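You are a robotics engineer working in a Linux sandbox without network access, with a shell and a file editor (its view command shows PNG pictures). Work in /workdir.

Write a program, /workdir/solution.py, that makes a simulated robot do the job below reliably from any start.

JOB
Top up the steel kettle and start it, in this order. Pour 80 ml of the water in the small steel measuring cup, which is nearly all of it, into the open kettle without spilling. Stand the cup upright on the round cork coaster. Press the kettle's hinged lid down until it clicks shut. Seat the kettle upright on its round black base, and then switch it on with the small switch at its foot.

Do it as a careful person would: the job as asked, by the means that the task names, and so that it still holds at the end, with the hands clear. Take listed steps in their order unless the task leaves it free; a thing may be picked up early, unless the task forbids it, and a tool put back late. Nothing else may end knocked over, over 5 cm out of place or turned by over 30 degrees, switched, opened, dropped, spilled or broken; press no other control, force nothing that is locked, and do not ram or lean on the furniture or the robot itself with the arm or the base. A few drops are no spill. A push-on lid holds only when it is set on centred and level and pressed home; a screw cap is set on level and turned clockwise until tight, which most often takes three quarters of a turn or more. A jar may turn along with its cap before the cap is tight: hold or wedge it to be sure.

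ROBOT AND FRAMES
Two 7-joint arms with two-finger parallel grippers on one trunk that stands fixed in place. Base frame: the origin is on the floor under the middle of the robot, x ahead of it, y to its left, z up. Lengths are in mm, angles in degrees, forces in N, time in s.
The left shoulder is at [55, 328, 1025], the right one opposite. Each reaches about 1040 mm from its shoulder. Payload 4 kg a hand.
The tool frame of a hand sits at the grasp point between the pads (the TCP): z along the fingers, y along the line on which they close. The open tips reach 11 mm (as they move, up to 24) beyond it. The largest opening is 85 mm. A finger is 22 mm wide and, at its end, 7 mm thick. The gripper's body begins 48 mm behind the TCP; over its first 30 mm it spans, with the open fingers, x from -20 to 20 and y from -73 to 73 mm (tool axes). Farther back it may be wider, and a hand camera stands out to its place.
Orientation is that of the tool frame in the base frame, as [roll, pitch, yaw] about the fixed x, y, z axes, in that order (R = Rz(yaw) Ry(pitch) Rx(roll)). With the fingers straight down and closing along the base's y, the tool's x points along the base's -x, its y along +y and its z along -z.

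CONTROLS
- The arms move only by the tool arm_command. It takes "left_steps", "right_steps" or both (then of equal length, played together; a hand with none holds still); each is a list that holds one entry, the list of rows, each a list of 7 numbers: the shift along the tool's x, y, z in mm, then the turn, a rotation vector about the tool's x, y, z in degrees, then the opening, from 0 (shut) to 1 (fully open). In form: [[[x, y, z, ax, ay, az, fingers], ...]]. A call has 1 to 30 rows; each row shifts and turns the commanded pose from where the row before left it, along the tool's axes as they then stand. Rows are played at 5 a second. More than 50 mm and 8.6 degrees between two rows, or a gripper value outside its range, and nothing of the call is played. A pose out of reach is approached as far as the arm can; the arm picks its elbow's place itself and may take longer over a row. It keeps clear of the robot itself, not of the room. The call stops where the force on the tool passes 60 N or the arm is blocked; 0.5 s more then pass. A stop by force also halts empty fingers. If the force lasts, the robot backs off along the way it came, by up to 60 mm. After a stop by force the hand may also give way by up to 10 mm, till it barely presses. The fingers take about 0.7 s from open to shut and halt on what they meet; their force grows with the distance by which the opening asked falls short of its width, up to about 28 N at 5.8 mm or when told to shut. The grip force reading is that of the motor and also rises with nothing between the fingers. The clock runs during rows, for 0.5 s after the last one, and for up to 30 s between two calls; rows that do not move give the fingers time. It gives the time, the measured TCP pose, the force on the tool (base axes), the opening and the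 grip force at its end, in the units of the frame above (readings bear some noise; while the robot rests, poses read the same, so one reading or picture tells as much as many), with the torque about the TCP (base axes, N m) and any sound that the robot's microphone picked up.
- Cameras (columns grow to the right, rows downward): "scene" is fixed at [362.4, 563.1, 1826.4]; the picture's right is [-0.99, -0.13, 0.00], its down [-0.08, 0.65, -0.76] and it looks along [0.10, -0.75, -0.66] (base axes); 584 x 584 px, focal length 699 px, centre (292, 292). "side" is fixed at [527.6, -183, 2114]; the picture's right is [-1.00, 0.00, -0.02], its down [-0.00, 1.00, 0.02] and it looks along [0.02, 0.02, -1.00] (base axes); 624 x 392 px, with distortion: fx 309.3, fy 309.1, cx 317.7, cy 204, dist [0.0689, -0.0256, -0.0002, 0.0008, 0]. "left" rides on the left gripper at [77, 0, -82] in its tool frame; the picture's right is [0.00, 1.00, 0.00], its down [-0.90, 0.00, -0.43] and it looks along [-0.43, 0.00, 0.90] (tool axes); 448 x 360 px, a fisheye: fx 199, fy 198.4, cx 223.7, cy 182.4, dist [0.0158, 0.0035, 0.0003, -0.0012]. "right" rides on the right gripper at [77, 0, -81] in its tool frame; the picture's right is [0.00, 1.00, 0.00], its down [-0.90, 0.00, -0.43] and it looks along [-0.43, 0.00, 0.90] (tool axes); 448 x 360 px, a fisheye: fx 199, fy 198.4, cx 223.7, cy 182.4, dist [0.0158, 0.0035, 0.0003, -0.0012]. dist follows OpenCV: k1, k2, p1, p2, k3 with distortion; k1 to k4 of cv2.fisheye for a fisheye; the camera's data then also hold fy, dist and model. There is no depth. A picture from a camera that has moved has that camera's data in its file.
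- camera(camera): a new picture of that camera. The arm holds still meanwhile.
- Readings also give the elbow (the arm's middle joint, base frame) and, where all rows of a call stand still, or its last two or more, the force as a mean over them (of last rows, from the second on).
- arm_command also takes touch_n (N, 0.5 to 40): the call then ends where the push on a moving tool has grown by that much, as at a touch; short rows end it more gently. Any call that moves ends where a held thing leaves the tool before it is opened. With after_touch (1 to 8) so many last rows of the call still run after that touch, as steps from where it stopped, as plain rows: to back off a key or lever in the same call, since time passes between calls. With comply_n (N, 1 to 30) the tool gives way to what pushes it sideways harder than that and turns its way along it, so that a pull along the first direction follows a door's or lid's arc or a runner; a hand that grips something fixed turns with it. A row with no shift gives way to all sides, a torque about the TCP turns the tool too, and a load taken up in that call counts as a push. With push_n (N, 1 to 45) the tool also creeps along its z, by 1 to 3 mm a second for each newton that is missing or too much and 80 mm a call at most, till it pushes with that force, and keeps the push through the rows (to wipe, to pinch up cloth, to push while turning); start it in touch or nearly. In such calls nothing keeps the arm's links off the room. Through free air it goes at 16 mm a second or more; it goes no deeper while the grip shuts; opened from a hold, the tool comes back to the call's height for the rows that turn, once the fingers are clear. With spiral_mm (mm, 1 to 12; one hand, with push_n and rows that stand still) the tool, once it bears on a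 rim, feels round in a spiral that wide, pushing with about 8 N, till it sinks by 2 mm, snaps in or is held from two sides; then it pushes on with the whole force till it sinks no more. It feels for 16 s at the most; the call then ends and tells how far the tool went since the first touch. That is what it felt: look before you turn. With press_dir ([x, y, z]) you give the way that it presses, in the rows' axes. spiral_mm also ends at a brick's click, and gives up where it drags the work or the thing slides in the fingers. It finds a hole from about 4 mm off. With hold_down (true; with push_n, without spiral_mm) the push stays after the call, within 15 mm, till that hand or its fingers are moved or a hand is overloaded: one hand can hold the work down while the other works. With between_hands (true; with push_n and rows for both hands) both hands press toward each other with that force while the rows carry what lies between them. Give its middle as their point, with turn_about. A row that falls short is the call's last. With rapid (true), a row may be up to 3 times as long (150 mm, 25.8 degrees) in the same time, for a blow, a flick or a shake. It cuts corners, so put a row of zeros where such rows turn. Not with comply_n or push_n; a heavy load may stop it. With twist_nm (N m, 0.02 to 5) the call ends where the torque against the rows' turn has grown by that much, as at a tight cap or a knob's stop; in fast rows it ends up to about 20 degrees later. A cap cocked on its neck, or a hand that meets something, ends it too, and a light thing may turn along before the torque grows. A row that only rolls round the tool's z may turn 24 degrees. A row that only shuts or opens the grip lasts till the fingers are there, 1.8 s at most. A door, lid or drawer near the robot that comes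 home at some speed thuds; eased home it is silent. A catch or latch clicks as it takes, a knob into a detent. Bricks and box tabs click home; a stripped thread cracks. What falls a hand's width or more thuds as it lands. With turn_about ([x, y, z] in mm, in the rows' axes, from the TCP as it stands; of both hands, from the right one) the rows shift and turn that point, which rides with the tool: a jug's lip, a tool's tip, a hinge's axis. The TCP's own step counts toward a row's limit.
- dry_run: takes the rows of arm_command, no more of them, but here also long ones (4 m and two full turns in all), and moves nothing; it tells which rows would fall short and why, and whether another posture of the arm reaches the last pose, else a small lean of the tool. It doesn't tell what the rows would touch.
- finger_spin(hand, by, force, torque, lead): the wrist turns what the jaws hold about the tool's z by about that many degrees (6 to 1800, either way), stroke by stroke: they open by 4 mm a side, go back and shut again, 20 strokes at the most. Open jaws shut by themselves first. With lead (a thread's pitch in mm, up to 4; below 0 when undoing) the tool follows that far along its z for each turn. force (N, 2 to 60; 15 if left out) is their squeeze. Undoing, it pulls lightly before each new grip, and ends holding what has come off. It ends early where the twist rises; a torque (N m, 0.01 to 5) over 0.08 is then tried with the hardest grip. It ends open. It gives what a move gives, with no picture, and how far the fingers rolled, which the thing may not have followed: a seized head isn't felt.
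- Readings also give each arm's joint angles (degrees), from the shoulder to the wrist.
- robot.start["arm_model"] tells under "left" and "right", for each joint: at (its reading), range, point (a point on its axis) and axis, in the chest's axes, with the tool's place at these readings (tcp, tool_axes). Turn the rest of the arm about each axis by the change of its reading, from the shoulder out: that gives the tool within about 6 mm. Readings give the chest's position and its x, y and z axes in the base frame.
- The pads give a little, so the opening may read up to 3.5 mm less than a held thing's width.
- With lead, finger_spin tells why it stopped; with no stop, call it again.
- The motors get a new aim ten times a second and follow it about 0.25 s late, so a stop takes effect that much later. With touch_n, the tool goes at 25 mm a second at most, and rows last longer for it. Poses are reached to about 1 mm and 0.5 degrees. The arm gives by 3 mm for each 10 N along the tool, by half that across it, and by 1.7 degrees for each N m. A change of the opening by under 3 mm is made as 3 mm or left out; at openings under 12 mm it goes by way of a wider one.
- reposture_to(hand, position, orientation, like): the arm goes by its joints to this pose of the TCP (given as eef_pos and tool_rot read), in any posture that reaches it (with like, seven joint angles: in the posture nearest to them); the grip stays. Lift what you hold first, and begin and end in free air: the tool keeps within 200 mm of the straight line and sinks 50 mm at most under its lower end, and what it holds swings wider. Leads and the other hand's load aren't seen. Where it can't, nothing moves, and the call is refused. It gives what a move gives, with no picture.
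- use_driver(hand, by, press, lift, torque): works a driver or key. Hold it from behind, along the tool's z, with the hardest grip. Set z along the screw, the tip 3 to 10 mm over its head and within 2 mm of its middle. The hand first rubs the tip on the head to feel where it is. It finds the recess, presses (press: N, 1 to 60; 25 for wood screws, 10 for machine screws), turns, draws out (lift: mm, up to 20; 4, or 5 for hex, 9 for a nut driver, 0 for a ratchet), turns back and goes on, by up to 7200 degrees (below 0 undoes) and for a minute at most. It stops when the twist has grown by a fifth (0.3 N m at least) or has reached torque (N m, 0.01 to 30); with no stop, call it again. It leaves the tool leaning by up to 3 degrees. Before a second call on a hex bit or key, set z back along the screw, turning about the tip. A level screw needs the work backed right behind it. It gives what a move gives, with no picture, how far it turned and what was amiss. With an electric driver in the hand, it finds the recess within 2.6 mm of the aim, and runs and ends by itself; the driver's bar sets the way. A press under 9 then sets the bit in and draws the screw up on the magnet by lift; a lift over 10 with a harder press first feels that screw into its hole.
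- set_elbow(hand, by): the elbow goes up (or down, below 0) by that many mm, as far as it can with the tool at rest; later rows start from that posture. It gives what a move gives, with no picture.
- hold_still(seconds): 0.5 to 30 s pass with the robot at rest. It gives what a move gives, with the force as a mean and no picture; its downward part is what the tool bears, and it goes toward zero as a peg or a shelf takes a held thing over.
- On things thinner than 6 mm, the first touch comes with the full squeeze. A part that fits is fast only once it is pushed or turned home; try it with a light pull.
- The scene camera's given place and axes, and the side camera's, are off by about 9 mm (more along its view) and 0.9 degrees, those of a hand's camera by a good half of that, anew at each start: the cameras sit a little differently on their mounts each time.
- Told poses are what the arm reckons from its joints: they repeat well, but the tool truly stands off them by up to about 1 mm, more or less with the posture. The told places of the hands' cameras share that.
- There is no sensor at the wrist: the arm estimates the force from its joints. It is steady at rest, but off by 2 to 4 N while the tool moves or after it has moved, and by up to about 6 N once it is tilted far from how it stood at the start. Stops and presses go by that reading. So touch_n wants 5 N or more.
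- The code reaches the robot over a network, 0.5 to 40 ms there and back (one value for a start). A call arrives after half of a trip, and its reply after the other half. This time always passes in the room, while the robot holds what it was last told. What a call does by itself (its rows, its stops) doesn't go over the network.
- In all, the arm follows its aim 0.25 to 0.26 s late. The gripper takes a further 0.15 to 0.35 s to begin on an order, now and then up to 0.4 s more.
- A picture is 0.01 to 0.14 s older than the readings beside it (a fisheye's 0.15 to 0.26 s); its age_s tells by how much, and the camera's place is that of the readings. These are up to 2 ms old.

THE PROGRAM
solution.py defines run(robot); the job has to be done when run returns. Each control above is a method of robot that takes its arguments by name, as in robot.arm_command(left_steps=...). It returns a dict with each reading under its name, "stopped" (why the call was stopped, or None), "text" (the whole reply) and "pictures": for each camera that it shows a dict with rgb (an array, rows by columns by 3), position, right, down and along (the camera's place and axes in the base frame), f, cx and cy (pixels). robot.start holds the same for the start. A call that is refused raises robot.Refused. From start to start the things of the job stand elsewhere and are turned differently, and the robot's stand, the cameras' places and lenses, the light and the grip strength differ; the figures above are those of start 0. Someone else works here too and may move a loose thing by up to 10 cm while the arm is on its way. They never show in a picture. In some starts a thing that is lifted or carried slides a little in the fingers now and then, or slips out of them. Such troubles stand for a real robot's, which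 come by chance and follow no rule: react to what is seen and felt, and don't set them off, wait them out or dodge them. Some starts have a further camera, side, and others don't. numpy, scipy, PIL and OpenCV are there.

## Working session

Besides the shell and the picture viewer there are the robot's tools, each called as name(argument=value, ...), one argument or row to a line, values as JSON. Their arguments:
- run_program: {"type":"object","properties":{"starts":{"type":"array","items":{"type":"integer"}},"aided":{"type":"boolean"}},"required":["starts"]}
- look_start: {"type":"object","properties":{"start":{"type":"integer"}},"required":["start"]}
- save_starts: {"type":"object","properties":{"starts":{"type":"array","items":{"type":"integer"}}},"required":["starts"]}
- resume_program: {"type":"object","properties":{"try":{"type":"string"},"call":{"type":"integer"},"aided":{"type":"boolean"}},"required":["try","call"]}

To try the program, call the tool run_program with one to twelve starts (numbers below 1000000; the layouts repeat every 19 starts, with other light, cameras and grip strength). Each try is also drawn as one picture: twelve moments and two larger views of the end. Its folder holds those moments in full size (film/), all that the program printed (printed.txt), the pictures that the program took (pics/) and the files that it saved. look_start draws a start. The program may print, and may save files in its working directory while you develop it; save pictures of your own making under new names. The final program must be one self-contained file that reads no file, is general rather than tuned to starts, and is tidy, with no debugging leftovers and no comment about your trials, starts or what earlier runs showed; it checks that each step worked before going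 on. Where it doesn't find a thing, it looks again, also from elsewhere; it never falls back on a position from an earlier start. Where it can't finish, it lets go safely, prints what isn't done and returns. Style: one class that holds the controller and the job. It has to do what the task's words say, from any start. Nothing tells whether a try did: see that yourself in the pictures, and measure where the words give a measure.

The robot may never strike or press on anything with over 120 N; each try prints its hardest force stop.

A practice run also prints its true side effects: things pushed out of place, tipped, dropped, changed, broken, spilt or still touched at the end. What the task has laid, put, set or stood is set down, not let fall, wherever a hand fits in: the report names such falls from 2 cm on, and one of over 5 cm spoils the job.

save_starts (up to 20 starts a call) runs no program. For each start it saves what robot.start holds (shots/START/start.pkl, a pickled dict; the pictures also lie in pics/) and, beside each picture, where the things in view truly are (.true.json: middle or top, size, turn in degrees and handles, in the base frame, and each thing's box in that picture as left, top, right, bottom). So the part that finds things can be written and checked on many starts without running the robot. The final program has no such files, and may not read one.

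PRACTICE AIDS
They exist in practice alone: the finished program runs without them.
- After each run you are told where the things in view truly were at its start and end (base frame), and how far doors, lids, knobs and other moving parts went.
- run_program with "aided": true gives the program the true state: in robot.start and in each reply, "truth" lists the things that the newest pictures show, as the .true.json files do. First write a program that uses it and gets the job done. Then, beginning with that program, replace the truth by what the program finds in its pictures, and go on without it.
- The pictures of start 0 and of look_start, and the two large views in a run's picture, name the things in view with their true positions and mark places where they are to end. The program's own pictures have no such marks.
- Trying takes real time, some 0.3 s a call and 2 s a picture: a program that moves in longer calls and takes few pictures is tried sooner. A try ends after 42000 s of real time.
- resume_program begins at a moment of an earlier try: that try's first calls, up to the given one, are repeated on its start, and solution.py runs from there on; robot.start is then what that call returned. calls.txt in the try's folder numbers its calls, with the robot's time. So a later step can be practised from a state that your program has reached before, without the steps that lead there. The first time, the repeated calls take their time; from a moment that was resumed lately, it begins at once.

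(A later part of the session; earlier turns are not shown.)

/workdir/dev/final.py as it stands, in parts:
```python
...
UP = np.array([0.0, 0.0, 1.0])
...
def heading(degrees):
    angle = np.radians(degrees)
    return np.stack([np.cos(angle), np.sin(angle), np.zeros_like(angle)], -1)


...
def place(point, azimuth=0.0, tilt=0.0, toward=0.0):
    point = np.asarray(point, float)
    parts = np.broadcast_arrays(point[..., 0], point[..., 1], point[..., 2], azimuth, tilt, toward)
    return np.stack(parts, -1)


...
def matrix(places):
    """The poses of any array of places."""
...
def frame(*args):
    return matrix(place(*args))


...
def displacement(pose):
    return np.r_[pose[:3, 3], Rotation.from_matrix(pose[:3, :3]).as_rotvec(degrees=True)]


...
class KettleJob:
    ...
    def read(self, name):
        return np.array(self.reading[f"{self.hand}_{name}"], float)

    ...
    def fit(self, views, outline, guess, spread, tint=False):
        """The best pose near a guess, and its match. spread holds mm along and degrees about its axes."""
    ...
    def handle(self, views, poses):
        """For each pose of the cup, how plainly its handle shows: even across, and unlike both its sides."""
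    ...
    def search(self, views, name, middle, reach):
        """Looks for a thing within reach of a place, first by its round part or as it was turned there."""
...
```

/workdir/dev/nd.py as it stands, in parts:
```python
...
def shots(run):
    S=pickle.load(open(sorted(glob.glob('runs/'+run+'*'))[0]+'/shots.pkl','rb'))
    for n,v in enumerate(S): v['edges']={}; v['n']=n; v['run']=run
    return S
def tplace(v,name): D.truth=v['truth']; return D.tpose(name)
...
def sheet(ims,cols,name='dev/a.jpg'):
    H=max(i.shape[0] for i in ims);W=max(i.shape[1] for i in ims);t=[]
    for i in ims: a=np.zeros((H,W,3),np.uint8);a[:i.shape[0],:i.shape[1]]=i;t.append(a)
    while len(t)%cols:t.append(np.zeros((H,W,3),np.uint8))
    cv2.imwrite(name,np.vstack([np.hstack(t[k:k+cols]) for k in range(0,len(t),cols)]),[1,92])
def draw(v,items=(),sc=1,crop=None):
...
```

```bash
cd /workdir; ls; ls -d */041* 041* runs/041* 2>/dev/null; cat dev/nd.py; cat dev/m5.py
```

```text
__pycache__
dev
pics
runs
shots
solution.py
start0
runs/041_start64
runs/041_start64
runs/041_start67
runs/041_start67
runs/041_start68
runs/041_start68
runs/041_start69
runs/041_start69
runs/041_start70
runs/041_start70
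runs/041_start71
runs/041_start71
runs/041_start72
runs/041_start72
runs/041_start73
runs/041_start73
runs/041_start74
runs/041_start74
runs/041_start75
runs/041_start75
runs/041_start76
runs/041_start76
import sys,time,glob,pickle,os; sys.path.insert(0,'/workdir/dev')
from cam import start
os.chdir('/workdir')
exec(''.join(open(f).read() for f in sorted(glob.glob('dev/q/[1-6]_*.py'))+['dev/q/z_dev.py']))
class R: pass
r_=R(); r_.start=start(0)[0]; j=KettleJob(r_); D=Dev(r_)
def shots(run):
    S=pickle.load(open(sorted(glob.glob('runs/'+run+'*'))[0]+'/shots.pkl','rb'))
    for n,v in enumerate(S): v['edges']={}; v['n']=n; v['run']=run
    return S
def tplace(v,name): D.truth=v['truth']; return D.tpose(name)
def terr(v,name,p): D.truth=v['truth']; return D.err(name,upright(p) if p.ndim==2 else p)
def sheet(ims,cols,name='dev/a.jpg'):
    H=max(i.shape[0] for i in ims);W=max(i.shape[1] for i in ims);t=[]
    for i in ims: a=np.zeros((H,W,3),np.uint8);a[:i.shape[0],:i.shape[1]]=i;t.append(a)
    while len(t)%cols:t.append(np.zeros((H,W,3),np.uint8))
    cv2.imwrite(name,np.vstack([np.hstack(t[k:k+cols]) for k in range(0,len(t),cols)]),[1,92])
def draw(v,items=(),sc=1,crop=None):
    im=cv2.resize(v['rgb'][...,::-1],None,fx=sc,fy=sc,interpolation=cv2.INTER_CUBIC); allp=[]
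    for shape,pose in items:
        p,n,s=j.trace(v,shape,pose[None]); 
        for a,c in zip(p[0],s[0]):
            if c: a=(a+0.5)*sc-0.5; allp.append(a); cv2.circle(im,tuple(np.int32(np.round(a*16))),16,(0,255,0),-1,cv2.LINE_AA,4)
    if crop:
        c=(np.min(allp,0)+np.max(allp,0))/2; x0,y0=np.int32(np.clip(c-crop/2,0,np.array(im.shape[1::-1])-crop)); im=im[y0:y0+crop,x0:x0+crop].copy()
    cv2.putText(im,'%s#%d %s'%(v['run'][:3],v['n'],v['tag']),(3,14),0,0.45,(0,255,255),1); return im
def layouts():
    import json; L=[]
    for n in range(19):
        T={}
        for f in glob.glob('shots/%d/pics/*.true.json'%n):
            d=json.load(open(f)); d=d if isinstance(d,list) else d.get('things',d)
            for t in d: T[t['name']]=t
        D.truth=T; w={k:D.tpose(k) for k in ('kettle','cup','coaster','base','blender')}
        if w['base'] is None: w['base']=w['blender']-place((-26,201,0))
        if w['blender'] is None: w['blender']=w['base']+place((-26,201,0))
        L.append(w)
    return L
def offline(w,hand,lid=False,opening=80):
    d=Dev(r_); d.lid_open=lid; d.hand=hand; d.use(hand); d.opening[hand]=opening
    for k,p in w.items():
        if p is not None: d.note(k,p)
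    return d
exec(open('/workdir/dev/nd.py').read())
RUNS=['024_start2','025_start38','025_start41','026_start57','026_start58','026_start60','026_start61','026_start62','026_start63']
rg=np.random.default_rng(1); full=np.vstack(j.OUTLINES['cup'])
def both(v,g):
    p,sc=j.fit([v],full,g,(5,5,0,0,0,2.5)); r,seen=j.match([v],j.CUP_RIM,p[None])[:,0]
    return p,sc,r/(0.3+0.7*seen),norm(displacement(inv(g)@p))
for run in RUNS[int(sys.argv[1])::2]:
    S=shots(run)
    for v in [v for v in S if v['tag'].endswith('cup/locate') or v['tag'].endswith('cup/confirm')]:
        t=tplace(v,'cup')
        if abs(t[2]-968)>6 or norm(v['where']['cup'][:2]-t[:2])>10 or (run[-2:]=='57' and v['n']>6): continue
        p,sc,r,ch=both(v,matrix(t)); F=[]
        for k in range(12):
            g=t+place(rg.uniform(20,100)*heading(rg.uniform(0,360))); _,a,b,c=both(v,matrix(g))
            if c<15: F.append((a,b))
        F=np.array(F+[(0,0)]); print(run[4:],v['n'],v['tag'],'true %.2f rim %.2f'%(sc,r),terr(v,'cup',p)[[0,1,3]],'false',F.max(0).round(2))
```

```bash
cd /workdir; for d in runs/041*; do echo "== $d"; grep -E "there|grip|lid|detour|water|Could|STOP" $d/log.txt | cut -c1-170 | head -16; done; cat runs/041_start74/log.txt | cut -c1-150 | head -50
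```

```text
== runs/041_start64
  80.3 there turn_cup/locate cup #6 0.36 fit [-1.5  3.2  0.  -0.7] used [-0.1  1.2  0.  -0.7]
  86.2 there turn_cup/confirm cup #7 0.34 fit [ 2.2  2.9  0.  -0.7] used [ 0.2  1.5  0.  -0.7]
 115.8 there take_cup/locate cup #8 0.37 fit [0.1 2.2 0.  0.9] used [0.6 1.5 0.  0.9]
 126.8 there take_cup/confirm cup #11 0.36 fit [-1.   1.2  0.   0.9] used [0.6 1.5 0.  0.9]
 130.0 there take_cup/confirm cup #12 0.37 fit [-1.2  1.7  0.   0.9] used [0.5 1.4 0.  0.9]
 130.0 water 91.1
 135.1 grip take_cup/check_grip #13 0.30 seen [ 0.1  3.2  0.2 -0.5 -0.1  1.3] left [-1.4 -1.2 -0.1] tilt 0 w 18.5 25.5
 135.1 water 92.0
 142.7 grip pour/check_grip #14 0.34 seen [ 0.1  2.9 -0.6  0.3  0.4  1.1] left [-1.4 -0.6  0.6] tilt 0 w 18.5 25.7
 142.7 water 89.3
 149.7 grip pour/check_grip #17 0.26 seen [-1.8  2.4 -6.7 -0.8  2.5 -0.3] left [-0.7 -1.2  3.6] tilt 20 w 18.5 25.4
 149.7 lid [0.27, 0.5]
== runs/041_start67
  79.0 there take_cup/locate cup #6 0.44 fit [-4.1  1.6  0.   1.1] used [-1.6  0.8  0.   1.1]
  89.3 there take_cup/confirm cup #9 0.37 fit [-4.5  1.2  0.   1.1] used [-1.9  0.8  0.   1.1]
  92.5 there take_cup/confirm cup #10 0.49 fit [-4.2  1.4  0.   1.1] used [-2.1  0.8  0.   1.1]
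  92.5 water 89.3
  97.6 grip take_cup/check_grip #11 0.35 seen [ 1.6  0.6 -0.3  0.8 -0.1 -0.6] left [-0.6 -2.6  0.2] tilt 0 w 18.0 26.4
  97.6 water 89.3
 104.8 grip pour/check_grip #12 0.28 seen [ 0.4 -0.5 -2.1  0.6  0.9 -1. ] left [ 0.5 -1.7  0.7] tilt 0 w 18.0 26.3
 104.8 water 87.4
 111.6 grip pour/check_grip #15 0.29 seen [ 1.5  3.2 -1.8 -0.5  1.1  1.6] left [ 0.8 -2.6 -0.4] tilt 20 w 18.0 26.4
 111.6 lid [0.23, 0.55]
== runs/041_start68
  79.5 there take_cup/locate cup #6 0.32 fit [-2.   1.1  0.  -0.5] used [-0.3  1.2  0.  -0.5]
  82.2 plan pour/take_cup 0.42 [63. 92. 95.  7. 74.] {'kettle lid': 18}
  91.1 there take_cup/confirm cup #9 0.29 fit [-3.1 -0.   0.  -0.5] used [-0.5  1.1  0.  -0.5]
  94.2 there take_cup/confirm cup #10 0.40 fit [-1.5  0.5  0.  -0.5] used [-0.5  1.1  0.  -0.5]
  94.2 water 91.1
  98.7 grip take_cup/check_grip #11 0.30 seen [ 0.6  1.7 -3.  -0.6  1.6  0.6] left [-1.7  0.9  0.4] tilt 0 w 18.0 31.7
  98.7 water 89.3
  98.7 plan pour 0.30 [91. 96.  8. 85.] {'kettle lid': 24}
 106.9 grip pour/check_grip #12 0.23 seen [-0.   1.5 -2.9  0.2  1.3  0.2] left [-2.5  1.   1.2] tilt 0 w 18.0 31.7
 106.9 water 86.5
 113.9 grip pour/check_grip #15 0.27 seen [ 0.6  1.4 -4.8  0.1  1.8  0. ] left [-1.5 -0.   2.9] tilt 20 w 18.0 31.6
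 113.9 lid [0.32, 0.55]
== runs/041_start69
  70.8 there turn_cup/locate cup #6 0.45 fit [ 0.7 -3.2  0.   0.2] used [-0.2 -3.   0.   0.2]
  76.0 there turn_cup/confirm cup #7 0.44 fit [ 1.1 -3.3  0.   0.2] used [-0.1 -3.   0.   0.2]
 106.3 there take_cup/locate cup #8 0.41 fit [-2.4 -0.4  0.  -0.3] used [-0.  -1.1  0.  -0.3]
 120.1 there take_cup/confirm cup #11 0.35 fit [-2.7  0.3  0.  -0.3] used [-0.3 -0.8  0.  -0.3]
 123.2 there take_cup/confirm cup #12 0.44 fit [-2.4 -0.6  0.  -0.3] used [-0.4 -0.8  0.  -0.3]
 123.2 water 89.3
 127.8 grip take_cup/check_grip #13 0.37 seen [ 1.6  1.  -0.9  0.2  0.5 -0.5] left [-0.3 -0.2 -0. ] tilt 0 w 18.0 28.1
 127.8 water 90.2
 137.0 grip pour/check_grip #14 0.27 seen [ 1.5  1.4  0.5  1.  -0.2 -0.1] left [-0.3 -1.1 -0.3] tilt 0 w 18.0 29.0
 137.0 water 89.3
 143.8 grip pour/check_grip #17 0.25 seen [ 1.6  0.3 -2.1 -0.4  1.4 -1.1] left [ 0.2 -0.8  0.1] tilt 20 w 18.0 28.3
 143.8 lid [0.12, 0.57]
== runs/041_start70
  78.2 there take_cup/locate cup #6 0.29 fit [-0.1  1.9  0.   0.1] used [0.5 1.1 0.  0.1]
  80.7 plan pour/take_cup 1.20 [ 52. 101.  84.   6.  84.] {'kettle': 19, 'kettle lid': 22, 'left appliances': 6}
  89.6 there take_cup/confirm cup #9 0.31 fit [1.6 2.8 0.  0.1] used [0.5 1.3 0.  0.1]
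  92.7 there take_cup/confirm cup #10 0.35 fit [1.9 2.9 0.  0.1] used [0.7 1.4 0.  0.1]
  92.7 water 89.3
  97.5 grip take_cup/check_grip #11 0.35 seen [ 1.7  0.6 -2.3  1.2  0.3  0.6] left [-1.4 -0.9  0.1] tilt 0 w 18.5 36.4
  97.5 water 93.0
 104.9 grip pour/check_grip #12 0.23 seen [ 1.6  0.4 -1.1  0.5 -4.   0.2] left [-1.4  0.4 -1.9] tilt 4 w 18.5 36.9
 104.9 water 92.0
 111.4 grip pour/check_grip #15 0.28 seen [ 2.1  0.9 -3.5  0.5  0.1  0.7] left [-1.1 -0.1 -0.3] tilt 20 w 18.5 36.7
 111.4 lid [0.15, 0.58]
== runs/041_start71
  78.1 there take_cup/locate cup #6 0.40 fit [-3.  -0.5  0.   0. ] used [-2.3 -1.4  0.   0. ]
  81.1 plan pour/take_cup 0.43 [ 46.  92.  90.   6. 100.] {'kettle lid': 19}
  90.9 there take_cup/confirm cup #9 0.32 fit [-2.8 -1.9  0.   0. ] used [-2.3 -1.4  0.   0. ]
  94.1 there take_cup/confirm cup #10 0.40 fit [-3.4 -1.6  0.   0. ] used [-2.3 -1.4  0.   0. ]
  94.1 water 91.1
  98.9 grip take_cup/check_grip #11 0.30 seen [ 1.1  3.3 -2.2 -0.3  0.3  1.7] left [-1.4 -0.7 -0.6] tilt 0 w 18.5 28.7
  98.9 water 93.0
  98.9 plan pour 0.39 [94. 87.  8. 90.] {'kettle lid': 21}
 107.8 grip pour/check_grip #12 0.30 seen [ 1.7  1.5 -0.2  0.  -0.4  1.4] left [-0.1 -1.5 -2.1] tilt 1 w 18.5 28.4
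 107.8 water 88.3
 114.5 grip pour/check_grip #15 0.25 seen [ 3.   1.4 -1.2  0.5  0.6  1.1] left [-1.2 -0.5 -2. ] tilt 20 w 18.5 29.3
 114.5 lid [0.39, 0.25]
== runs/041_start72
  78.0 there turn_cup/locate cup #6 0.47 fit [ 1.2 -1.4  0.  -0.4] used [ 1.5 -1.3  0.  -0.4]
  91.1 there turn_cup/confirm cup #7 0.48 fit [ 1.8  1.   0.  -0.4] used [ 1.5 -1.1  0.  -0.4]
 121.6 there take_cup/locate cup #8 0.40 fit [-0.5  1.   0.   1.3] used [0.8 0.7 0.  1.3]
 134.0 there take_cup/confirm cup #11 0.37 fit [-0.3  1.3  0.   1.3] used [0.8 0.7 0.  1.3]
 137.1 there take_cup/confirm cup #12 0.46 fit [-0.8  1.6  0.   1.3] used [0.7 0.8 0.  1.3]
 137.1 water 89.3
 142.1 grip take_cup/check_grip #13 0.40 seen [ 0.9 -0.1 -0.6  0.4  1.  -0.9] left [-0.5 -0.2  0.3] tilt 0 w 18.4 29.3
 142.1 water 89.3
 149.7 grip pour/check_grip #14 0.25 seen [ 0.2  0.2 -2.2  0.3  2.4 -0.7] left [-0.5  0.7  0.6] tilt 0 w 18.1 29.5
 149.7 water 84.6
 157.9 grip pour/check_grip #17 0.28 seen [ 1.3 -0.2 -2.8 -1.2  1.3 -0.8] left [-0.8 -0.6  1.1] tilt 20 w 18.1 29.7
 157.9 lid [0.28, 0.54]
== runs/041_start73
  72.2 there turn_cup/locate cup #6 0.42 fit [-0.5 -1.9  0.  -0.1] used [ 1.4 -0.8  0.  -0.1]
  85.1 there turn_cup/confirm cup #7 0.49 fit [ 1.7  1.7  0.  -0.1] used [ 1.4 -0.6  0.  -0.1]
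 116.2 there take_cup/locate cup #8 0.42 fit [-2.2  0.9  0.   0.8] used [0.5 1.4 0.  0.8]
 125.7 there take_cup/confirm cup #11 0.32 fit [-1.2  1.   0.   0.8] used [0.4 1.4 0.  0.8]
 128.8 there take_cup/confirm cup #12 0.38 fit [-2.   0.1  0.   0.8] used [0.2 1.4 0.  0.8]
 128.8 water 88.3
 133.6 grip take_cup/check_grip #13 0.32 seen [-2.9  4.1 -3.8  0.6  1.3  1.6] left [-0.3 -1.1  0.4] tilt 0 w 18.0 26.7
 133.6 water 89.3
 141.2 grip pour/check_grip #14 0.27 seen [-3.7  2.5 -4.4  0.1 -1.5  1. ] left [ 0.3 -1.6  3.1] tilt 0 w 18.0 26.4
 141.2 water 89.3
 148.0 grip pour/check_grip #17 0.30 seen [-2.7  1.7 -5.6 -0.4  3.3 -0.5] left [ 1.2 -2.1  5.2] tilt 20 w 18.0 26.8
 148.0 lid [0.24, 0.55]
== runs/041_start74
  80.3 there turn_cup/locate cup #6 0.27 fit [-2.1 -2.4  0.  -0.2] used [-2.  -2.6  0.  -0.2]
  87.0 there turn_cup/confirm cup #7 0.18 fit [-1.8  0.1  0.  -0.2] used [-2.  -2.6  0.  -0.2]
  96.3 there turn_cup/locate cup #8 0.29 fit [-1.7 -1.6  0.  -0.2] used [-2.  -2.5  0.  -0.2]
 102.5 there turn_cup/confirm cup #9 0.19 fit [ 0.8 -1.4  0.  -0.2] used [-2.  -2.5  0.  -0.2]
 188.0 there turn_cup/locate cup #16 0.36 fit [-1.7 -1.5  0.  -0.2] used [-1.5 -2.5  0.  -0.2]
 193.8 there turn_cup/confirm cup #17 0.17 fit [-5.9 -5.2  0.  -0.2] used [-1.5 -2.5  0.  -0.2]
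 279.7 there turn_cup/locate cup #24 0.30 fit [-2.5 -1.4  0.  -0.4] used [-1.2 -2.4  0.  -0.4]
 285.4 there turn_cup/confirm cup #25 0.19 fit [-0.1 -2.   0.  -0.4] used [-1.2 -2.4  0.  -0.4]
 371.3 there turn_cup/locate cup #32 0.28 fit [-1.3 -2.2  0.  -0.4] used [-2.4 -1.3  0.  -0.4]
 377.0 there turn_cup/confirm cup #33 0.20 fit [-0.3 -2.1  0.  -0.4] used [-2.4 -1.3  0.  -0.4]
 465.6 there turn_cup/locate cup #40 0.28 fit [-3.  -2.   0.   0.5] used [-1.6 -2.6  0.   0.5]
 471.4 there turn_cup/confirm cup #41 0.16 fit [-6.2 -5.5  0.   0.5] used [-1.6 -2.6  0.   0.5]
 560.5 there turn_cup/locate cup #48 0.31 fit [-2.4 -2.   0.   0.3] used [-0.9 -2.9  0.   0.3]
 567.4 there turn_cup/confirm cup #49 0.16 fit [-5.6 -6.5  0.   0.3] used [-0.9 -2.9  0.   0.3]
 653.3 there turn_cup/locate cup #56 0.34 fit [-1.8 -1.   0.  -0.4] used [-1.9 -2.   0.  -0.4]
 659.3 there turn_cup/confirm cup #57 0.17 fit [ 1.6 -3.1  0.  -0.4] used [-1.9 -2.   0.  -0.4]
== runs/041_start75
  78.3 there turn_cup/locate cup #6 0.47 fit [-1.9 -0.9  0.   0.9] used [-1.8 -2.6  0.   0.9]
  88.1 there turn_cup/confirm cup #7 0.48 fit [ 0.3 -2.9  0.   0.9] used [-1.7 -2.7  0.   0.9]
 119.4 there take_cup/locate cup #8 0.40 fit [-1.1  0.2  0.  -0.7] used [-2.   1.4  0.  -0.7]
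 129.6 there take_cup/confirm cup #11 0.34 fit [-1.7  0.3  0.  -0.7] used [-2.   1.4  0.  -0.7]
 132.8 there take_cup/confirm cup #12 0.44 fit [-1.7  0.2  0.  -0.7] used [-2.   1.4  0.  -0.7]
 132.8 water 89.3
 137.4 grip take_cup/check_grip #13 0.34 seen [-0.2  2.5  1.6 -0.5 -0.4  1.4] left [-1.  -1.2 -0.2] tilt 0 w 18.0 30.8
 137.4 water 88.3
 145.1 grip pour/check_grip #14 0.25 seen [ 0.3  2.3  3.5  0.9 -1.8  1.3] left [-1.3 -2.2 -0.6] tilt 0 w 18.0 30.5
 145.1 water 103.1
 151.8 grip pour/check_grip #17 0.26 seen [-0.6  1.6 -3.2 -0.3  2.8  0.7] left [-1.5 -1.9 -1. ] tilt 20 w 18.0 30.2
 151.8 lid [0.16, 0.51]
== runs/041_start76
  73.5 there turn_cup/locate cup #6 0.40 fit [ 1.7 -1.7  0.   0. ] used [ 1.9 -0.8  0.   0. ]
  78.3 there turn_cup/confirm cup #7 0.27 fit [ 3.4 -2.9  0.   0. ] used [ 2. -1.  0.  0.]
 104.1 there take_cup/locate cup #8 0.37 fit [-0.5  2.4  0.  -0.2] used [ 1.   2.3  0.  -0.2]
 113.5 there take_cup/confirm cup #11 0.25 fit [-1.7  1.2  0.  -0.2] used [ 0.6  2.3  0.  -0.2]
 116.6 there take_cup/confirm cup #12 0.31 fit [-1.7  1.6  0.  -0.2] used [ 0.4  2.3  0.  -0.2]
 116.6 water 90.2
 121.2 grip take_cup/check_grip #13 0.31 seen [-0.2  0.6 -1.5 -0.1  0.3 -0.8] left [-0.8 -0.1  0.9] tilt 0 w 17.9 25.3
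 121.2 water 90.2
 128.6 grip pour/check_grip #14 0.27 seen [-0.5  0.9 -3.8 -0.3  2.1 -1. ] left [-0.7 -0.1  1.5] tilt 0 w 17.9 25.8
 128.6 water 88.3
 136.8 grip pour/check_grip #17 0.28 seen [-0.8 -0.4 -2.4 -0.2  0.4 -1.8] left [-0.3 -0.4  2.4] tilt 19 w 17.9 25.2
 136.8 lid [0.46, 0.34]
  15.5 right hand out of reach, approached as far as the arm can: row 8 (row 8: joint 6 at its end (1 is at the shoulder); short by 17.0 mm and 1.0 de
  36.7 cal [ 4.9  1.9 -8.3 -0.3 -0.1 -0.5]
  53.0 cal [ 0.5  2.8 -4.4  0.1  0.6  0.1]
  53.0 search survey kettle #5 right 0.42 [-1.3  0.6  0.   0.1]
  53.0 search survey cup #5 right 0.33 [-2.  -2.6  0.  -0.2]
  53.0 search survey coaster #5 right 0.50 [-0.2 -1.8  0.   0. ]
  53.0 search survey base #5 right 0.37 [-3.3 -0.6  0.   0. ]
  53.0 search survey blender #5 right 0.30 [-0.2 -2.8  0.   0. ]
  53.0 plan turn_cup/locate 0.01 [-68.  15. 198.] {}
  80.3 there turn_cup/locate cup #6 0.27 fit [-2.1 -2.4  0.  -0.2] used [-2.  -2.6  0.  -0.2]
  81.7 plan take_cup/turn_cup 0.12 [97.  0.  0. -2. 26. 39.] {}
  87.0 there turn_cup/confirm cup #7 0.18 fit [-1.8  0.1  0.  -0.2] used [-2.  -2.6  0.  -0.2]
  91.9 plan turn_cup/locate 0.01 [-64.  13. 202.] {}
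  96.3 there turn_cup/locate cup #8 0.29 fit [-1.7 -1.6  0.  -0.2] used [-2.  -2.5  0.  -0.2]
  97.0 plan take_cup/turn_cup 0.13 [92.  1.  0. -1.  5.  1.] {}
 102.5 there turn_cup/confirm cup #9 0.19 fit [ 0.8 -1.4  0.  -0.2] used [-2.  -2.5  0.  -0.2]
 147.5 search survey kettle #15 right 0.40 [-0.1  0.3  0.   0.4]
 147.5 search survey cup #15 right 0.32 [-1.5 -2.5  0.  -0.2]
 147.5 search survey coaster #15 right 0.48 [ 0.1 -1.3  0.   0. ]
 147.5 search survey base #15 right 0.36 [-2.7 -0.7  0.   0. ]
 147.5 search survey blender #15 right 0.32 [ 0.4 -2.1  0.   0. ]
 147.5 plan turn_cup/locate 0.01 [-74.  14. 209.] {}
 188.0 there turn_cup/locate cup #16 0.36 fit [-1.7 -1.5  0.  -0.2] used [-1.5 -2.5  0.  -0.2]
 188.8 plan take_cup/turn_cup 0.13 [106.   0.   0.   1.  24.   0.] {}
 193.8 there turn_cup/confirm cup #17 0.17 fit [-5.9 -5.2  0.  -0.2] used [-1.5 -2.5  0.  -0.2]
 240.7 search survey kettle #23 right 0.38 [-0.4  1.   0.   0.8]
 240.7 search survey cup #23 right 0.28 [-1.1 -2.4  0.  -0.4]
 240.7 search survey coaster #23 right 0.44 [ 0.2 -1.3  0.   0. ]
 240.7 search survey base #23 right 0.37 [-2.3 -0.8  0.   0. ]
 240.7 search survey blender #23 right 0.30 [ 0.3 -1.5  0.   0. ]
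 240.7 plan turn_cup/locate 0.01 [-72.  15. 197.] {}
 279.7 there turn_cup/locate cup #24 0.30 fit [-2.5 -1.4  0.  -0.4] used [-1.2 -2.4  0.  -0.4]
 280.5 plan take_cup/turn_cup 0.16 [78.  1.  0.  1.  0.  6.] {}
 285.4 there turn_cup/confirm cup #25 0.19 fit [-0.1 -2.   0.  -0.4] used [-1.2 -2.4  0.  -0.4]
 331.4 search survey kettle #31 right 0.29 [-1.1  0.5  0.   0.2]
 331.4 search survey cup #31 right 0.25 [-2.4 -1.3  0.  -0.4]
 331.4 search survey coaster #31 right 0.46 [ 0.2 -1.1  0.   0. ]
 331.4 search survey base #31 right 0.35 [-2.8  0.6  0.   0. ]
 331.4 search survey blender #31 right 0.28 [ 0.3 -1.4  0.   0. ]
 331.4 plan turn_cup/locate 0.01 [-67.  15. 191.] {}
 371.3 there turn_cup/locate cup #32 0.28 fit [-1.3 -2.2  0.  -0.4] used [-2.4 -1.3  0.  -0.4]
 372.1 plan take_cup/turn_cup 0.11 [107.   1.   0.  -1.  18.  12.] {}
 377.0 there turn_cup/confirm cup #33 0.20 fit [-0.3 -2.1  0.  -0.4] used [-2.4 -1.3  0.  -0.4]
 426.1 search survey kettle #39 right 0.35 [-0.9  0.1  0.   0.4]
 426.1 search survey cup #39 right 0.29 [-1.5 -2.6  0.   0.5]
 426.1 search survey coaster #39 right 0.45 [ 0.2 -1.9  0.   0. ]
 426.1 search survey base #39 right 0.37 [-2.1 -1.5  0.   0. ]
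 426.1 search survey blender #39 right 0.27 [ 0.7 -2.1  0.   0. ]
 426.1 plan turn_cup/locate 0.01 [-67.  15. 186.] {}
 465.6 there turn_cup/locate cup #40 0.28 fit [-3.  -2.   0.   0.5] used [-1.6 -2.6  0.   0.5]
```

```bash
cd /workdir; cat > dev/n1.py <<'E'
exec(open('/workdir/dev/nd.py').read())
S=shots('041_start74')
ims=[]
for n in (6,7,17,41):
    v=S[n]; t=tplace(v,'cup'); ims.append(draw(v,[(np.vstack(j.OUTLINES['cup']),matrix(t))],sc=2,crop=480))
    ims.append(cv2.resize(v['rgb'][...,::-1],(600,480)))
sheet(ims,4)
E
python dev/n1.py
```

```text
(no output)
```

View /workdir/dev/a.jpg

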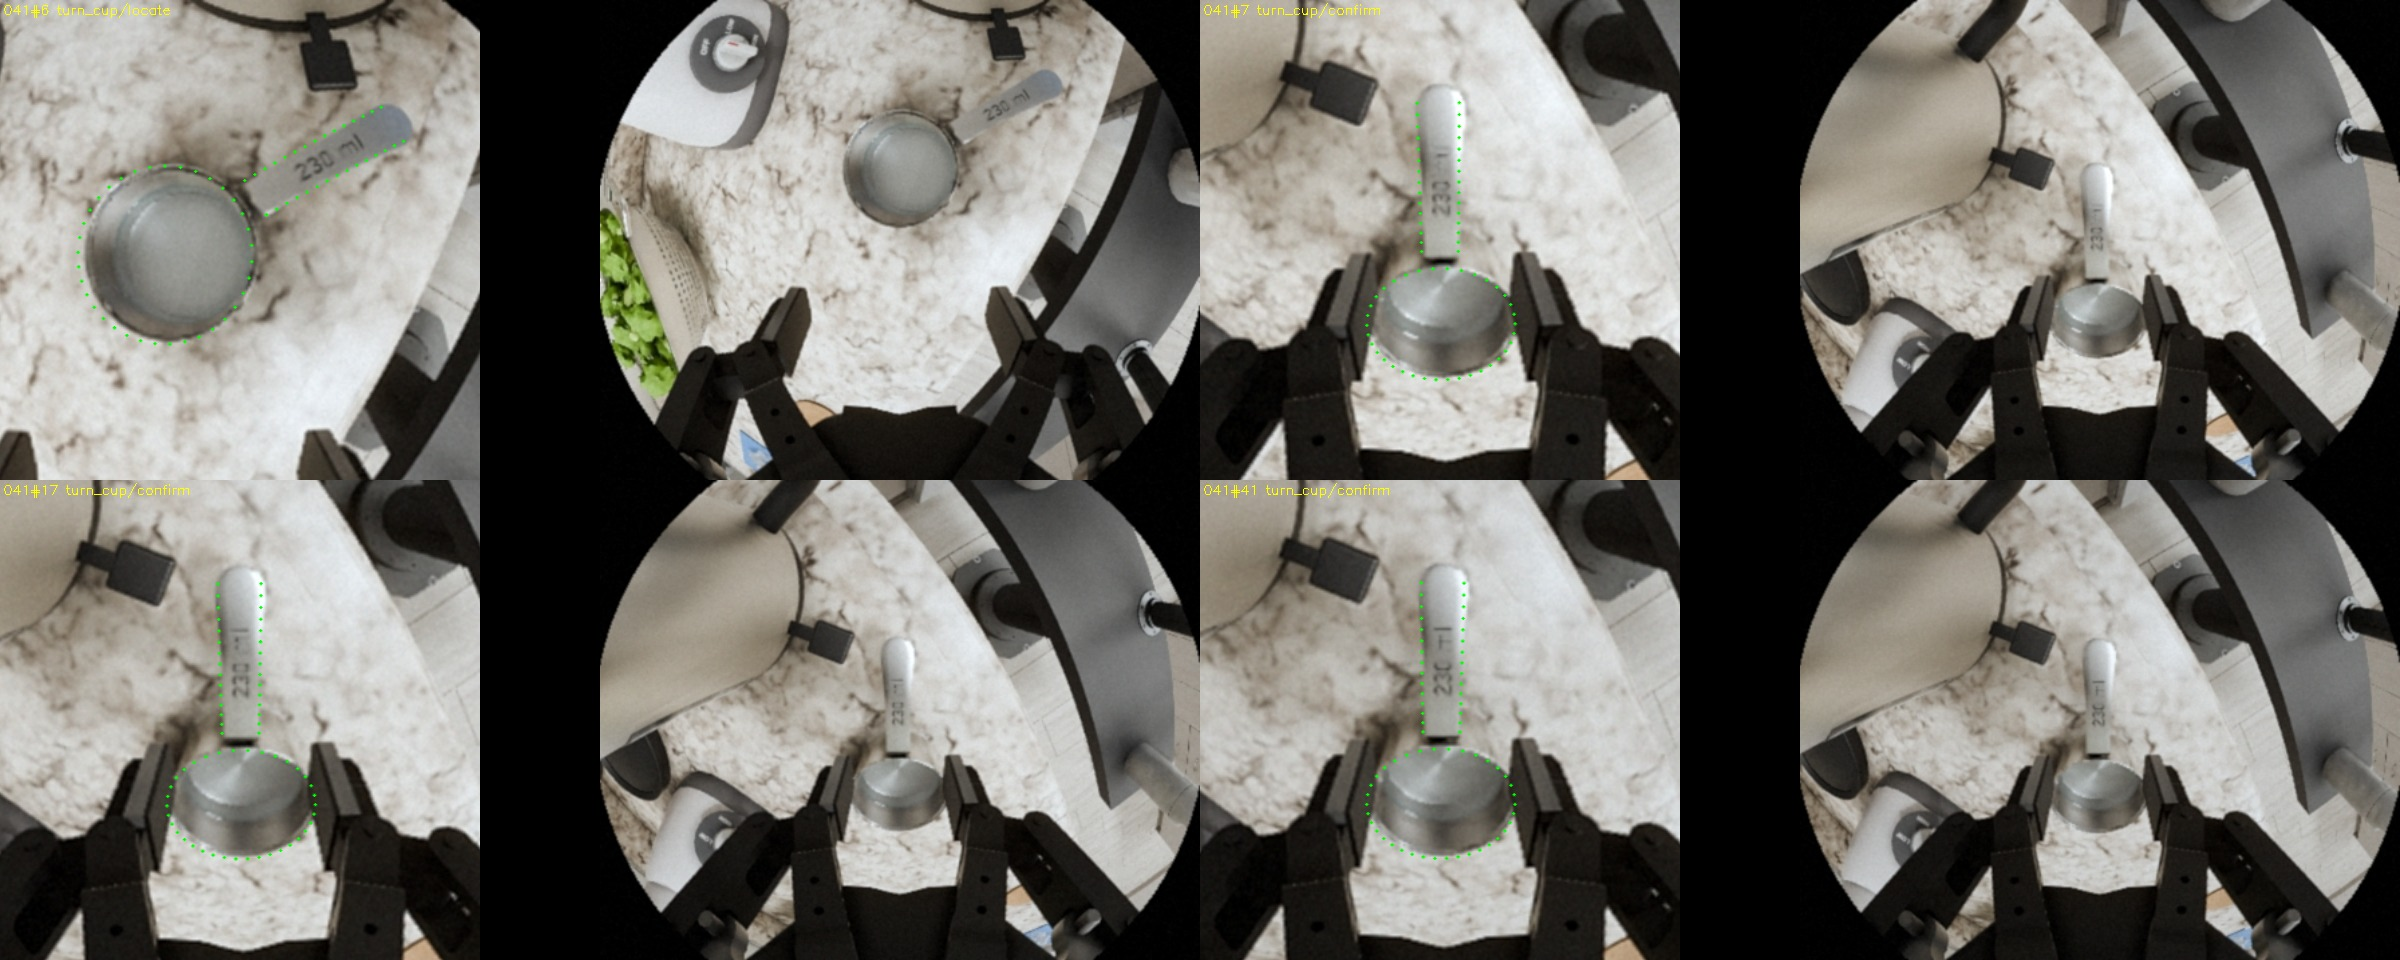

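```bash
cd /workdir; cat > dev/n2.py <<'E'
exec(open('/workdir/dev/nd.py').read())
RUNS=[os.path.basename(d) for d in sorted(glob.glob('runs/041*')+glob.glob('runs/037*')+glob.glob('runs/026*'))]
rg=np.random.default_rng(1); full=np.vstack(j.OUTLINES['cup']); H=j.OUTLINES['cup'][1]
def both(v,g):
    p,sc=j.fit([v],j.CUP_RIM,g,(5,5,0,0,0,0)); 
    turns=p@frame(0*UP,np.arange(-6,7,1.))
    h=j.handle([v],turns).max()
    return p,sc,h,norm(displacement(inv(g)@p))
out=[]
for run in RUNS[int(sys.argv[1])::2]:
    try: S=shots(run)
    except Exception: continue
    for v in [v for v in S if v['tag'].endswith('cup/locate') or v['tag'].endswith('cup/confirm')][:6]:
        t=tplace(v,'cup')
        if t is None or abs(t[2]-968)>6 or norm(v['where']['cup'][:2]-t[:2])>10 or (run[-2:]=='57' and v['n']>6): continue
        p,sc,h,ch=both(v,matrix(v['where']['cup'])); F=[]
        for k in range(8):
            g=t+place(rg.uniform(22,100)*heading(rg.uniform(0,360))); q,a,b,c=both(v,matrix(g))
            if c<15: F.append((a,b,a+b/2))
        F=np.array(F+[(0,0,0)]); print(run[:3],run[9:],v['n'],v['tag'],'rim %.2f h %.2f sum %.2f'%(sc,h,sc+h/2),'false',F.max(0).round(2),flush=True)
E
(python dev/n2.py 0 > /tmp/a0 & python dev/n2.py 1 > /tmp/a1; wait); cat /tmp/a0 /tmp/a1 | sort -k10 -n | head -30; echo; cat /tmp/a0 /tmp/a1 | tr -d '[]' | sort -k14 -n | tail -12; cat /tmp/a0 /tmp/a1 | wc -l
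```

```text
041 74 17 turn_cup/confirm rim 0.17 h 0.05 sum 0.19 false [0.09 0.07 0.07]
041 74 7 turn_cup/confirm rim 0.18 h 0.09 sum 0.22 false [0.07 0.1  0.09]
041 74 9 turn_cup/confirm rim 0.19 h 0.09 sum 0.24 false [0.06 0.14 0.11]
041 76 7 turn_cup/confirm rim 0.27 h 0.03 sum 0.28 false [0.1  0.1  0.14]
037 60 9 take_cup/confirm rim 0.31 h 0.02 sum 0.32 false [0.14 0.09 0.14]
041 68 6 take_cup/locate rim 0.32 h 0.02 sum 0.33 false [0.1  0.1  0.12]
041 68 9 take_cup/confirm rim 0.29 h 0.08 sum 0.33 false [0.1  0.02 0.11]
026 60 9 take_cup/confirm rim 0.33 h 0.02 sum 0.34 false [0.15 0.07 0.15]
041 70 9 take_cup/confirm rim 0.31 h 0.06 sum 0.34 false [0.09 0.02 0.1 ]
037 60 10 take_cup/confirm rim 0.34 h 0.02 sum 0.35 false [0.12 0.04 0.12]
037 65 9 take_cup/confirm rim 0.29 h 0.11 sum 0.35 false [0.16 0.04 0.16]
041 76 11 take_cup/confirm rim 0.25 h 0.20 sum 0.35 false [0.1  0.1  0.15]
041 70 10 take_cup/confirm rim 0.35 h 0.04 sum 0.37 false [0.11 0.03 0.11]
026 58 6 take_cup/locate rim 0.39 h -0.01 sum 0.38 false [0.12 0.08 0.14]
037 66 11 take_cup/confirm rim 0.33 h 0.11 sum 0.38 false [0.12 0.02 0.13]
037 66 7 turn_cup/confirm rim 0.35 h 0.07 sum 0.38 false [0.3 0.1 0.3]
041 73 11 take_cup/confirm rim 0.32 h 0.12 sum 0.38 false [0.14 0.01 0.14]
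026 61 11 take_cup/confirm rim 0.33 h 0.11 sum 0.39 false [0.08 0.1  0.09]
037 65 6 take_cup/locate rim 0.34 h 0.11 sum 0.39 false [0.15 0.08 0.13]
041 69 11 take_cup/confirm rim 0.35 h 0.08 sum 0.39 false [0.07 0.   0.07]
041 72 8 take_cup/locate rim 0.40 h -0.02 sum 0.39 false [0.08 0.15 0.14]
041 76 8 take_cup/locate rim 0.37 h 0.04 sum 0.39 false [0.1  0.17 0.18]
026 57 6 turn_cup/locate rim 0.32 h 0.17 sum 0.40 false [0.09 0.09 0.14]
026 60 10 take_cup/confirm rim 0.39 h 0.02 sum 0.40 false [0.15 0.07 0.16]
037 66 8 take_cup/locate rim 0.34 h 0.12 sum 0.40 false [0.1  0.08 0.1 ]
041 76 12 take_cup/confirm rim 0.31 h 0.18 sum 0.40 false [0.16 0.09 0.17]
026 63 11 take_cup/confirm rim 0.34 h 0.14 sum 0.41 false [0.09 0.05 0.1 ]
041 64 11 take_cup/confirm rim 0.36 h 0.09 sum 0.41 false [0.1  0.07 0.14]
041 75 8 take_cup/locate rim 0.40 h 0.02 sum 0.41 false [0.09 0.06 0.09]
041 64 12 take_cup/confirm rim 0.37 h 0.11 sum 0.42 false [0.09 0.08 0.11]

026 60 6 take_cup/locate rim 0.47 h 0.26 sum 0.59 false 0.13 0.1  0.18
026 62 7 turn_cup/confirm rim 0.47 h 0.36 sum 0.66 false 0.17 0.06 0.18
041 72 6 turn_cup/locate rim 0.47 h 0.42 sum 0.68 false 0.17 0.1  0.18
041 76 6 turn_cup/locate rim 0.40 h 0.26 sum 0.53 false 0.12 0.12 0.18
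041 76 8 take_cup/locate rim 0.37 h 0.04 sum 0.39 false 0.1  0.17 0.18
026 61 12 take_cup/confirm rim 0.40 h 0.14 sum 0.47 false 0.13 0.12 0.19
037 65 10 take_cup/confirm rim 0.37 h 0.14 sum 0.45 false 0.11 0.2  0.19
041 69 6 turn_cup/locate rim 0.45 h 0.36 sum 0.62 false 0.07 0.3  0.19
041 75 6 turn_cup/locate rim 0.47 h 0.28 sum 0.61 false 0.13 0.13 0.19
026 63 12 take_cup/confirm rim 0.43 h 0.14 sum 0.50 false 0.09 0.24 0.2 
026 62 28 put_cup/locate rim 0.42 h 0.06 sum 0.45 false 0.12 0.21 0.22
037 66 7 turn_cup/confirm rim 0.35 h 0.07 sum 0.38 false 0.3 0.1 0.3
94
```

```bash
cd /workdir; grep -h MOVED runs/*/log.txt | head; cat > dev/n3.py <<'E'
exec(open('/workdir/dev/nd.py').read())
RUNS=[os.path.basename(d) for d in sorted(glob.glob('runs/041*')+glob.glob('runs/037*'))]
for run in RUNS[int(sys.argv[1])::2]:
    try: S=shots(run)
    except Exception: continue
    t=tplace(S[6],'base'); j.where={'base':t}
    v=S[0]
    p,sc=j.search([v],'base',t,(130,130))
    out=[run[:3],run[9:],t[:2].round(),'cam',v['pose'][:3,3].round(),'score %.2f'%sc,(p[:2,3]-t[:2]).round()]
    print(*out,flush=True)
E
(python dev/n3.py 0 > /tmp/a0 & python dev/n3.py 1 > /tmp/a1; wait); cat /tmp/a0 /tmp/a1; ls runs | tr '\n' ' '; ls runs/037_start66; cat runs/037_start66/log.txt | cut -c1-140 | sed -n 28,75p
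```

```text
 257.4 MOVED kettle [490.0, -345.0, 1012.0] -71.0 -> [491.0, -345.0, 1039.0] -71.0 t 257.4 step 0
 258.5 MOVED kettle [491.0, -345.0, 1039.0] -71.0 -> [492.0, -345.0, 1066.0] -72.0 t 258.5 step 0
 260.5 MOVED kettle [492.0, -345.0, 1066.0] -72.0 -> [553.0, -371.0, 1065.0] -85.0 t 260.5 step 0
 263.8 MOVED kettle [553.0, -371.0, 1065.0] -85.0 -> [611.0, -398.0, 1071.0] -96.0 t 263.8 step 0
 267.1 MOVED kettle [611.0, -398.0, 1071.0] -96.0 -> [623.0, -393.0, 1067.0] -120.0 t 267.1 step 0
 269.3 MOVED kettle [623.0, -393.0, 1067.0] -120.0 -> [639.0, -387.0, 1065.0] -146.0 t 269.3 step 0
 271.3 MOVED kettle [639.0, -387.0, 1065.0] -146.0 -> [715.0, -386.0, 1064.0] -145.0 t 271.3 step 0
 277.0 MOVED kettle [715.0, -386.0, 1064.0] -145.0 -> [714.0, -385.0, 1030.0] -143.0 t 277.0 step 0
 346.2 MOVED kettle [728.0, -480.0, 1043.0] -150.0 -> [548.0, -264.0, 1012.0] 68.0 t 346.2 step 5
 335.9 MOVED kettle [710.0, -376.0, 1031.0] -139.0 -> [713.0, -383.0, 1028.0] -148.0 t 335.9 step 6
037 57 [ 841. -416.] cam [ 323.  326. 1414.] score 0.32 [ 4. -7.]
037 66 [ 791. -366.] cam [ 328.  327. 1410.] score 0.30 [-3.  0.]
041 64 [ 778. -385.] cam [ 326.  326. 1411.] score 0.22 [ 3. -1.]
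037 60 [ 741. -366.] cam [ 323.  321. 1410.] score 0.30 [-3.  6.]
037 65 [ 791. -416.] cam [ 325.  326. 1412.] score 0.30 [ 1. -3.]
037 67 [ 741. -366.] cam [ 333.  327. 1399.] score 0.27 [-1.  1.]
041 67 [ 741. -366.] cam [ 334.  327. 1399.] score 0.27 [-3.  1.]
041 69 [ 791. -366.] cam [ 324.  328. 1402.] score 0.32 [-0. -2.]
041 71 [ 791. -366.] cam [ 330.  326. 1396.] score 0.30 [-0. -4.]
041 73 [ 741. -366.] cam [ 326.  324. 1405.] score 0.27 [0. 5.]
041 75 [ 841. -366.] cam [ 332.  332. 1394.] score 0.33 [ 2. -6.]
002_start2 003_start2 004_start2 005_start2 006_start2 007_start2 008_start1 009_start1 010_start0 011_start0 012_start0 013_start12 013_start14 013_start9 014_start12 014_start14 015_start12 015_start14 016_start12 017_start12 018_start11 018_start14 019_start14 020_start11 020_start14 021_start11 022_start11 023_start19 023_start2 023_start24 023_start32 024_start2 025_start38 025_start39 025_start41 026_start57 026_start58 026_start60 026_start61 026_start62 026_start63 027_start57 028_start57 030_start57 031_start57 032_start57 033_start57 034_start60 035_start60 036_start60 037_start57 037_start60 037_start64 037_start65 037_start66 037_start67 038_start64 039_start64 040_start66 041_start64 041_start67 041_start68 041_start69 041_start70 041_start71 041_start72 041_start73 041_start74 041_start75 041_start76 calls.txt
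film
film.png
log.txt
pics
printed.txt
shots.pkl
solution.py
 158.3 search pour/watch kettle #15 left 0.51 [-1.2 -0.6  0.   0.2]
 158.3 search pour/watch kettle #16 right 0.56 [ 0.8  0.8  0.  -0.2]
 165.0 grip pour/check_grip cup #17 0.23 seen [ 0.8  0.7 -3.8 -0.3  2.2 -0.4] left [-1.  -0.   1.3] tilt 20 w 18.1 28.7
 165.0 search pour/watch kettle #18 left 0.24 [-1.5  3.9  0.   1.9]
 165.0 search pour/watch kettle #19 right 0.56 [ 1.   0.7  0.  -0.4]
 165.0 lid [0.24, 0.57]
 191.2 grip pour/check_grip cup #22 0.32 seen [ 0.1  0.7 -0.9  0.2  0.5 -0. ] left [-0.7 -0.3  1.5] tilt 1 w 18.1 28.5
 191.2 water 0.0
 191.2 search put_cup/watch coaster #23 left 0.00 [35.4 53.   0.   0. ]
 191.2 search put_cup/watch coaster #24 right 0.48 [0.3 1.7 0.  0. ]
 191.2 plan put_cup 0.04 [95.] {}
 195.5 grip put_cup/check_grip cup #25 0.32 seen [ 0.6 -0.   1.3  0.6 -1.  -0.5] left [-0.6  0.2  1.8] tilt 1 w 18.1 28.7
 195.5 search put_cup/watch coaster #26 left 0.45 [-0.6  0.6  0.   0. ]
 195.5 search put_cup/watch coaster #27 right 0.48 [0.1 1.  0.  0. ]
 206.8 plan put_cup/locate 0.01 [-34.   8. 310.] {}
 218.3 there put_cup/locate cup #28 0.38 fit [-3.1 -0.2  0.  -0. ] used [-1.8  1.3  0.  -0. ]
 218.3 search put_cup coaster #29 right 0.40 [-0.2  1.7  0.   0. ]
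 222.7 plan shut_lid/locate 0.01 [ 16.  30. 181.] {}
 224.6 search shut_lid/locate kettle #30 right 0.49 [-1.1 -0.1  0.   0.7]
 227.6 plan shut_lid 0.22 [ 8. 37.  5. -5.] {'kettle lid': 23}
 229.4 there shut_lid/confirm kettle #31 0.54 fit [-0.2  0.6  0.  -0.3] used [-1.1 -0.1  0.   0.7]
 240.4 STOP shut_lid/press stopped in row 17 (right hand): the force on the tool changed by as much as was asked; the commanded pose now 
 240.4 heard: click shut_lid/press
 243.3 plan shut_lid/locate 0.00 [  6.  25. 184.] {}
 246.3 search shut_lid/locate kettle #32 right 0.53 [-2.7  0.1  0.  -0.5]
 246.3 lid [0.04]
 247.6 plan take_kettle/locate 0.00 [-21.  20. 207.] {}
 250.6 search take_kettle/locate base #34 right 0.52 [ 790.2 -365.5  914.   103.6]
 250.6 search seat_kettle/take_kettle blender #35 right 0.46 [-1.8 -1.3  0.   0. ]
 250.6 plan take_kettle/locate 0.00 [  6.  26. 186.] {}
 254.5 search take_kettle/locate kettle #36 right 0.58 [-1.8  0.3  0.  -0.4]
 256.2 plan seat_kettle/take_kettle 0.62 [302.   0. 216.   0. 101. 165.] {'left appliances': 11}
 258.7 plan take_kettle/turn_kettle 0.05 [-4.  6.] {}
 261.7 there turn_kettle/confirm kettle #37 0.33 fit [-2.  -0.4  0.   5. ] used [-1.8  0.3  0.   1.6]
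 278.6 plan take_kettle/locate 0.00 [  4.  30. 252.] {}
 287.4 search take_kettle/locate kettle #38 right 0.55 [-1.2 -0.5  0.   0.8]
 289.0 plan seat_kettle/take_kettle 0.59 [289.  -0. 218.   0. 102. 156.] {'left appliances': 11}
 306.4 there take_kettle/confirm kettle #39 0.53 fit [ 3.   1.4  0.  -2.7] used [0.  0.2 0.  0.1]
 309.5 there take_kettle/confirm kettle #40 0.37 fit [-7.5 -4.7  0.   3.8] used [-4.8 -2.6  0.   0.9]
 315.7 grip seat_kettle/check_grip kettle #41 0.39 seen [-0.2  1.2  0.9  2.7  1.6 -0.3] left [0.1 1.3 2.2] tilt 2 w 60.1 15.8
 318.1 grip seat_kettle/check_grip kettle #42 0.42 seen [ 0.4  0.4 -0.6  1.9  1.6 -1.3] left [-0.2  2.3  0.9] tilt 2 w 60.1 15.6
 321.8 grip seat_kettle/check_grip kettle #43 0.40 seen [ 1.  -0.  -0.1  1.8  0.2 -4.9] left [0.2 2.2 1.3] tilt 1 w 60.3 15.9
 326.3 grip seat_kettle/check_grip kettle #44 0.35 seen [-0.4  1.4 -1.8  2.4  2.3  0.8] left [0.6 5.4 0.2] tilt 1 w 60.3 15.7
 335.8 STOP seat_kettle stopped in row 26 (right hand): the force on the tool changed by as much as was asked; the commanded pose now 
 335.8 grip seat_kettle/check_grip kettle #45 0.34 seen [ 0.6  0.8 -0.4 -2.3 -1.9 -6.4] left [ 0.5 -3.6  0.2] tilt 2 w 60.3 15.9
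 337.5 grip release/check_grip kettle #46 0.36 seen [-0.4  0.3 -0.6 -1.  -2.7 -1.3] left [ 1.3 -5.  -0.3] tilt 0 w 69.6 0.0
 346.9 plan seat_kettle/locate 0.00 [ -3.  30. 177.] {}
 361.7 search seat_kettle/locate kettle #47 right 0.57 [-1.5  1.1  0.   0.4]Traceback (most recent call last):
  File "/workdir/dev/n3.py", line 8, in <module>
    p,sc=j.search([v],'base',t,(130,130))
         ~~~~~~~~^^^^^^^^^^^^^^^^^^^^^^^^
  File "<string>", line 585, in search
TypeError: 'NoneType' object is not subscriptable
```

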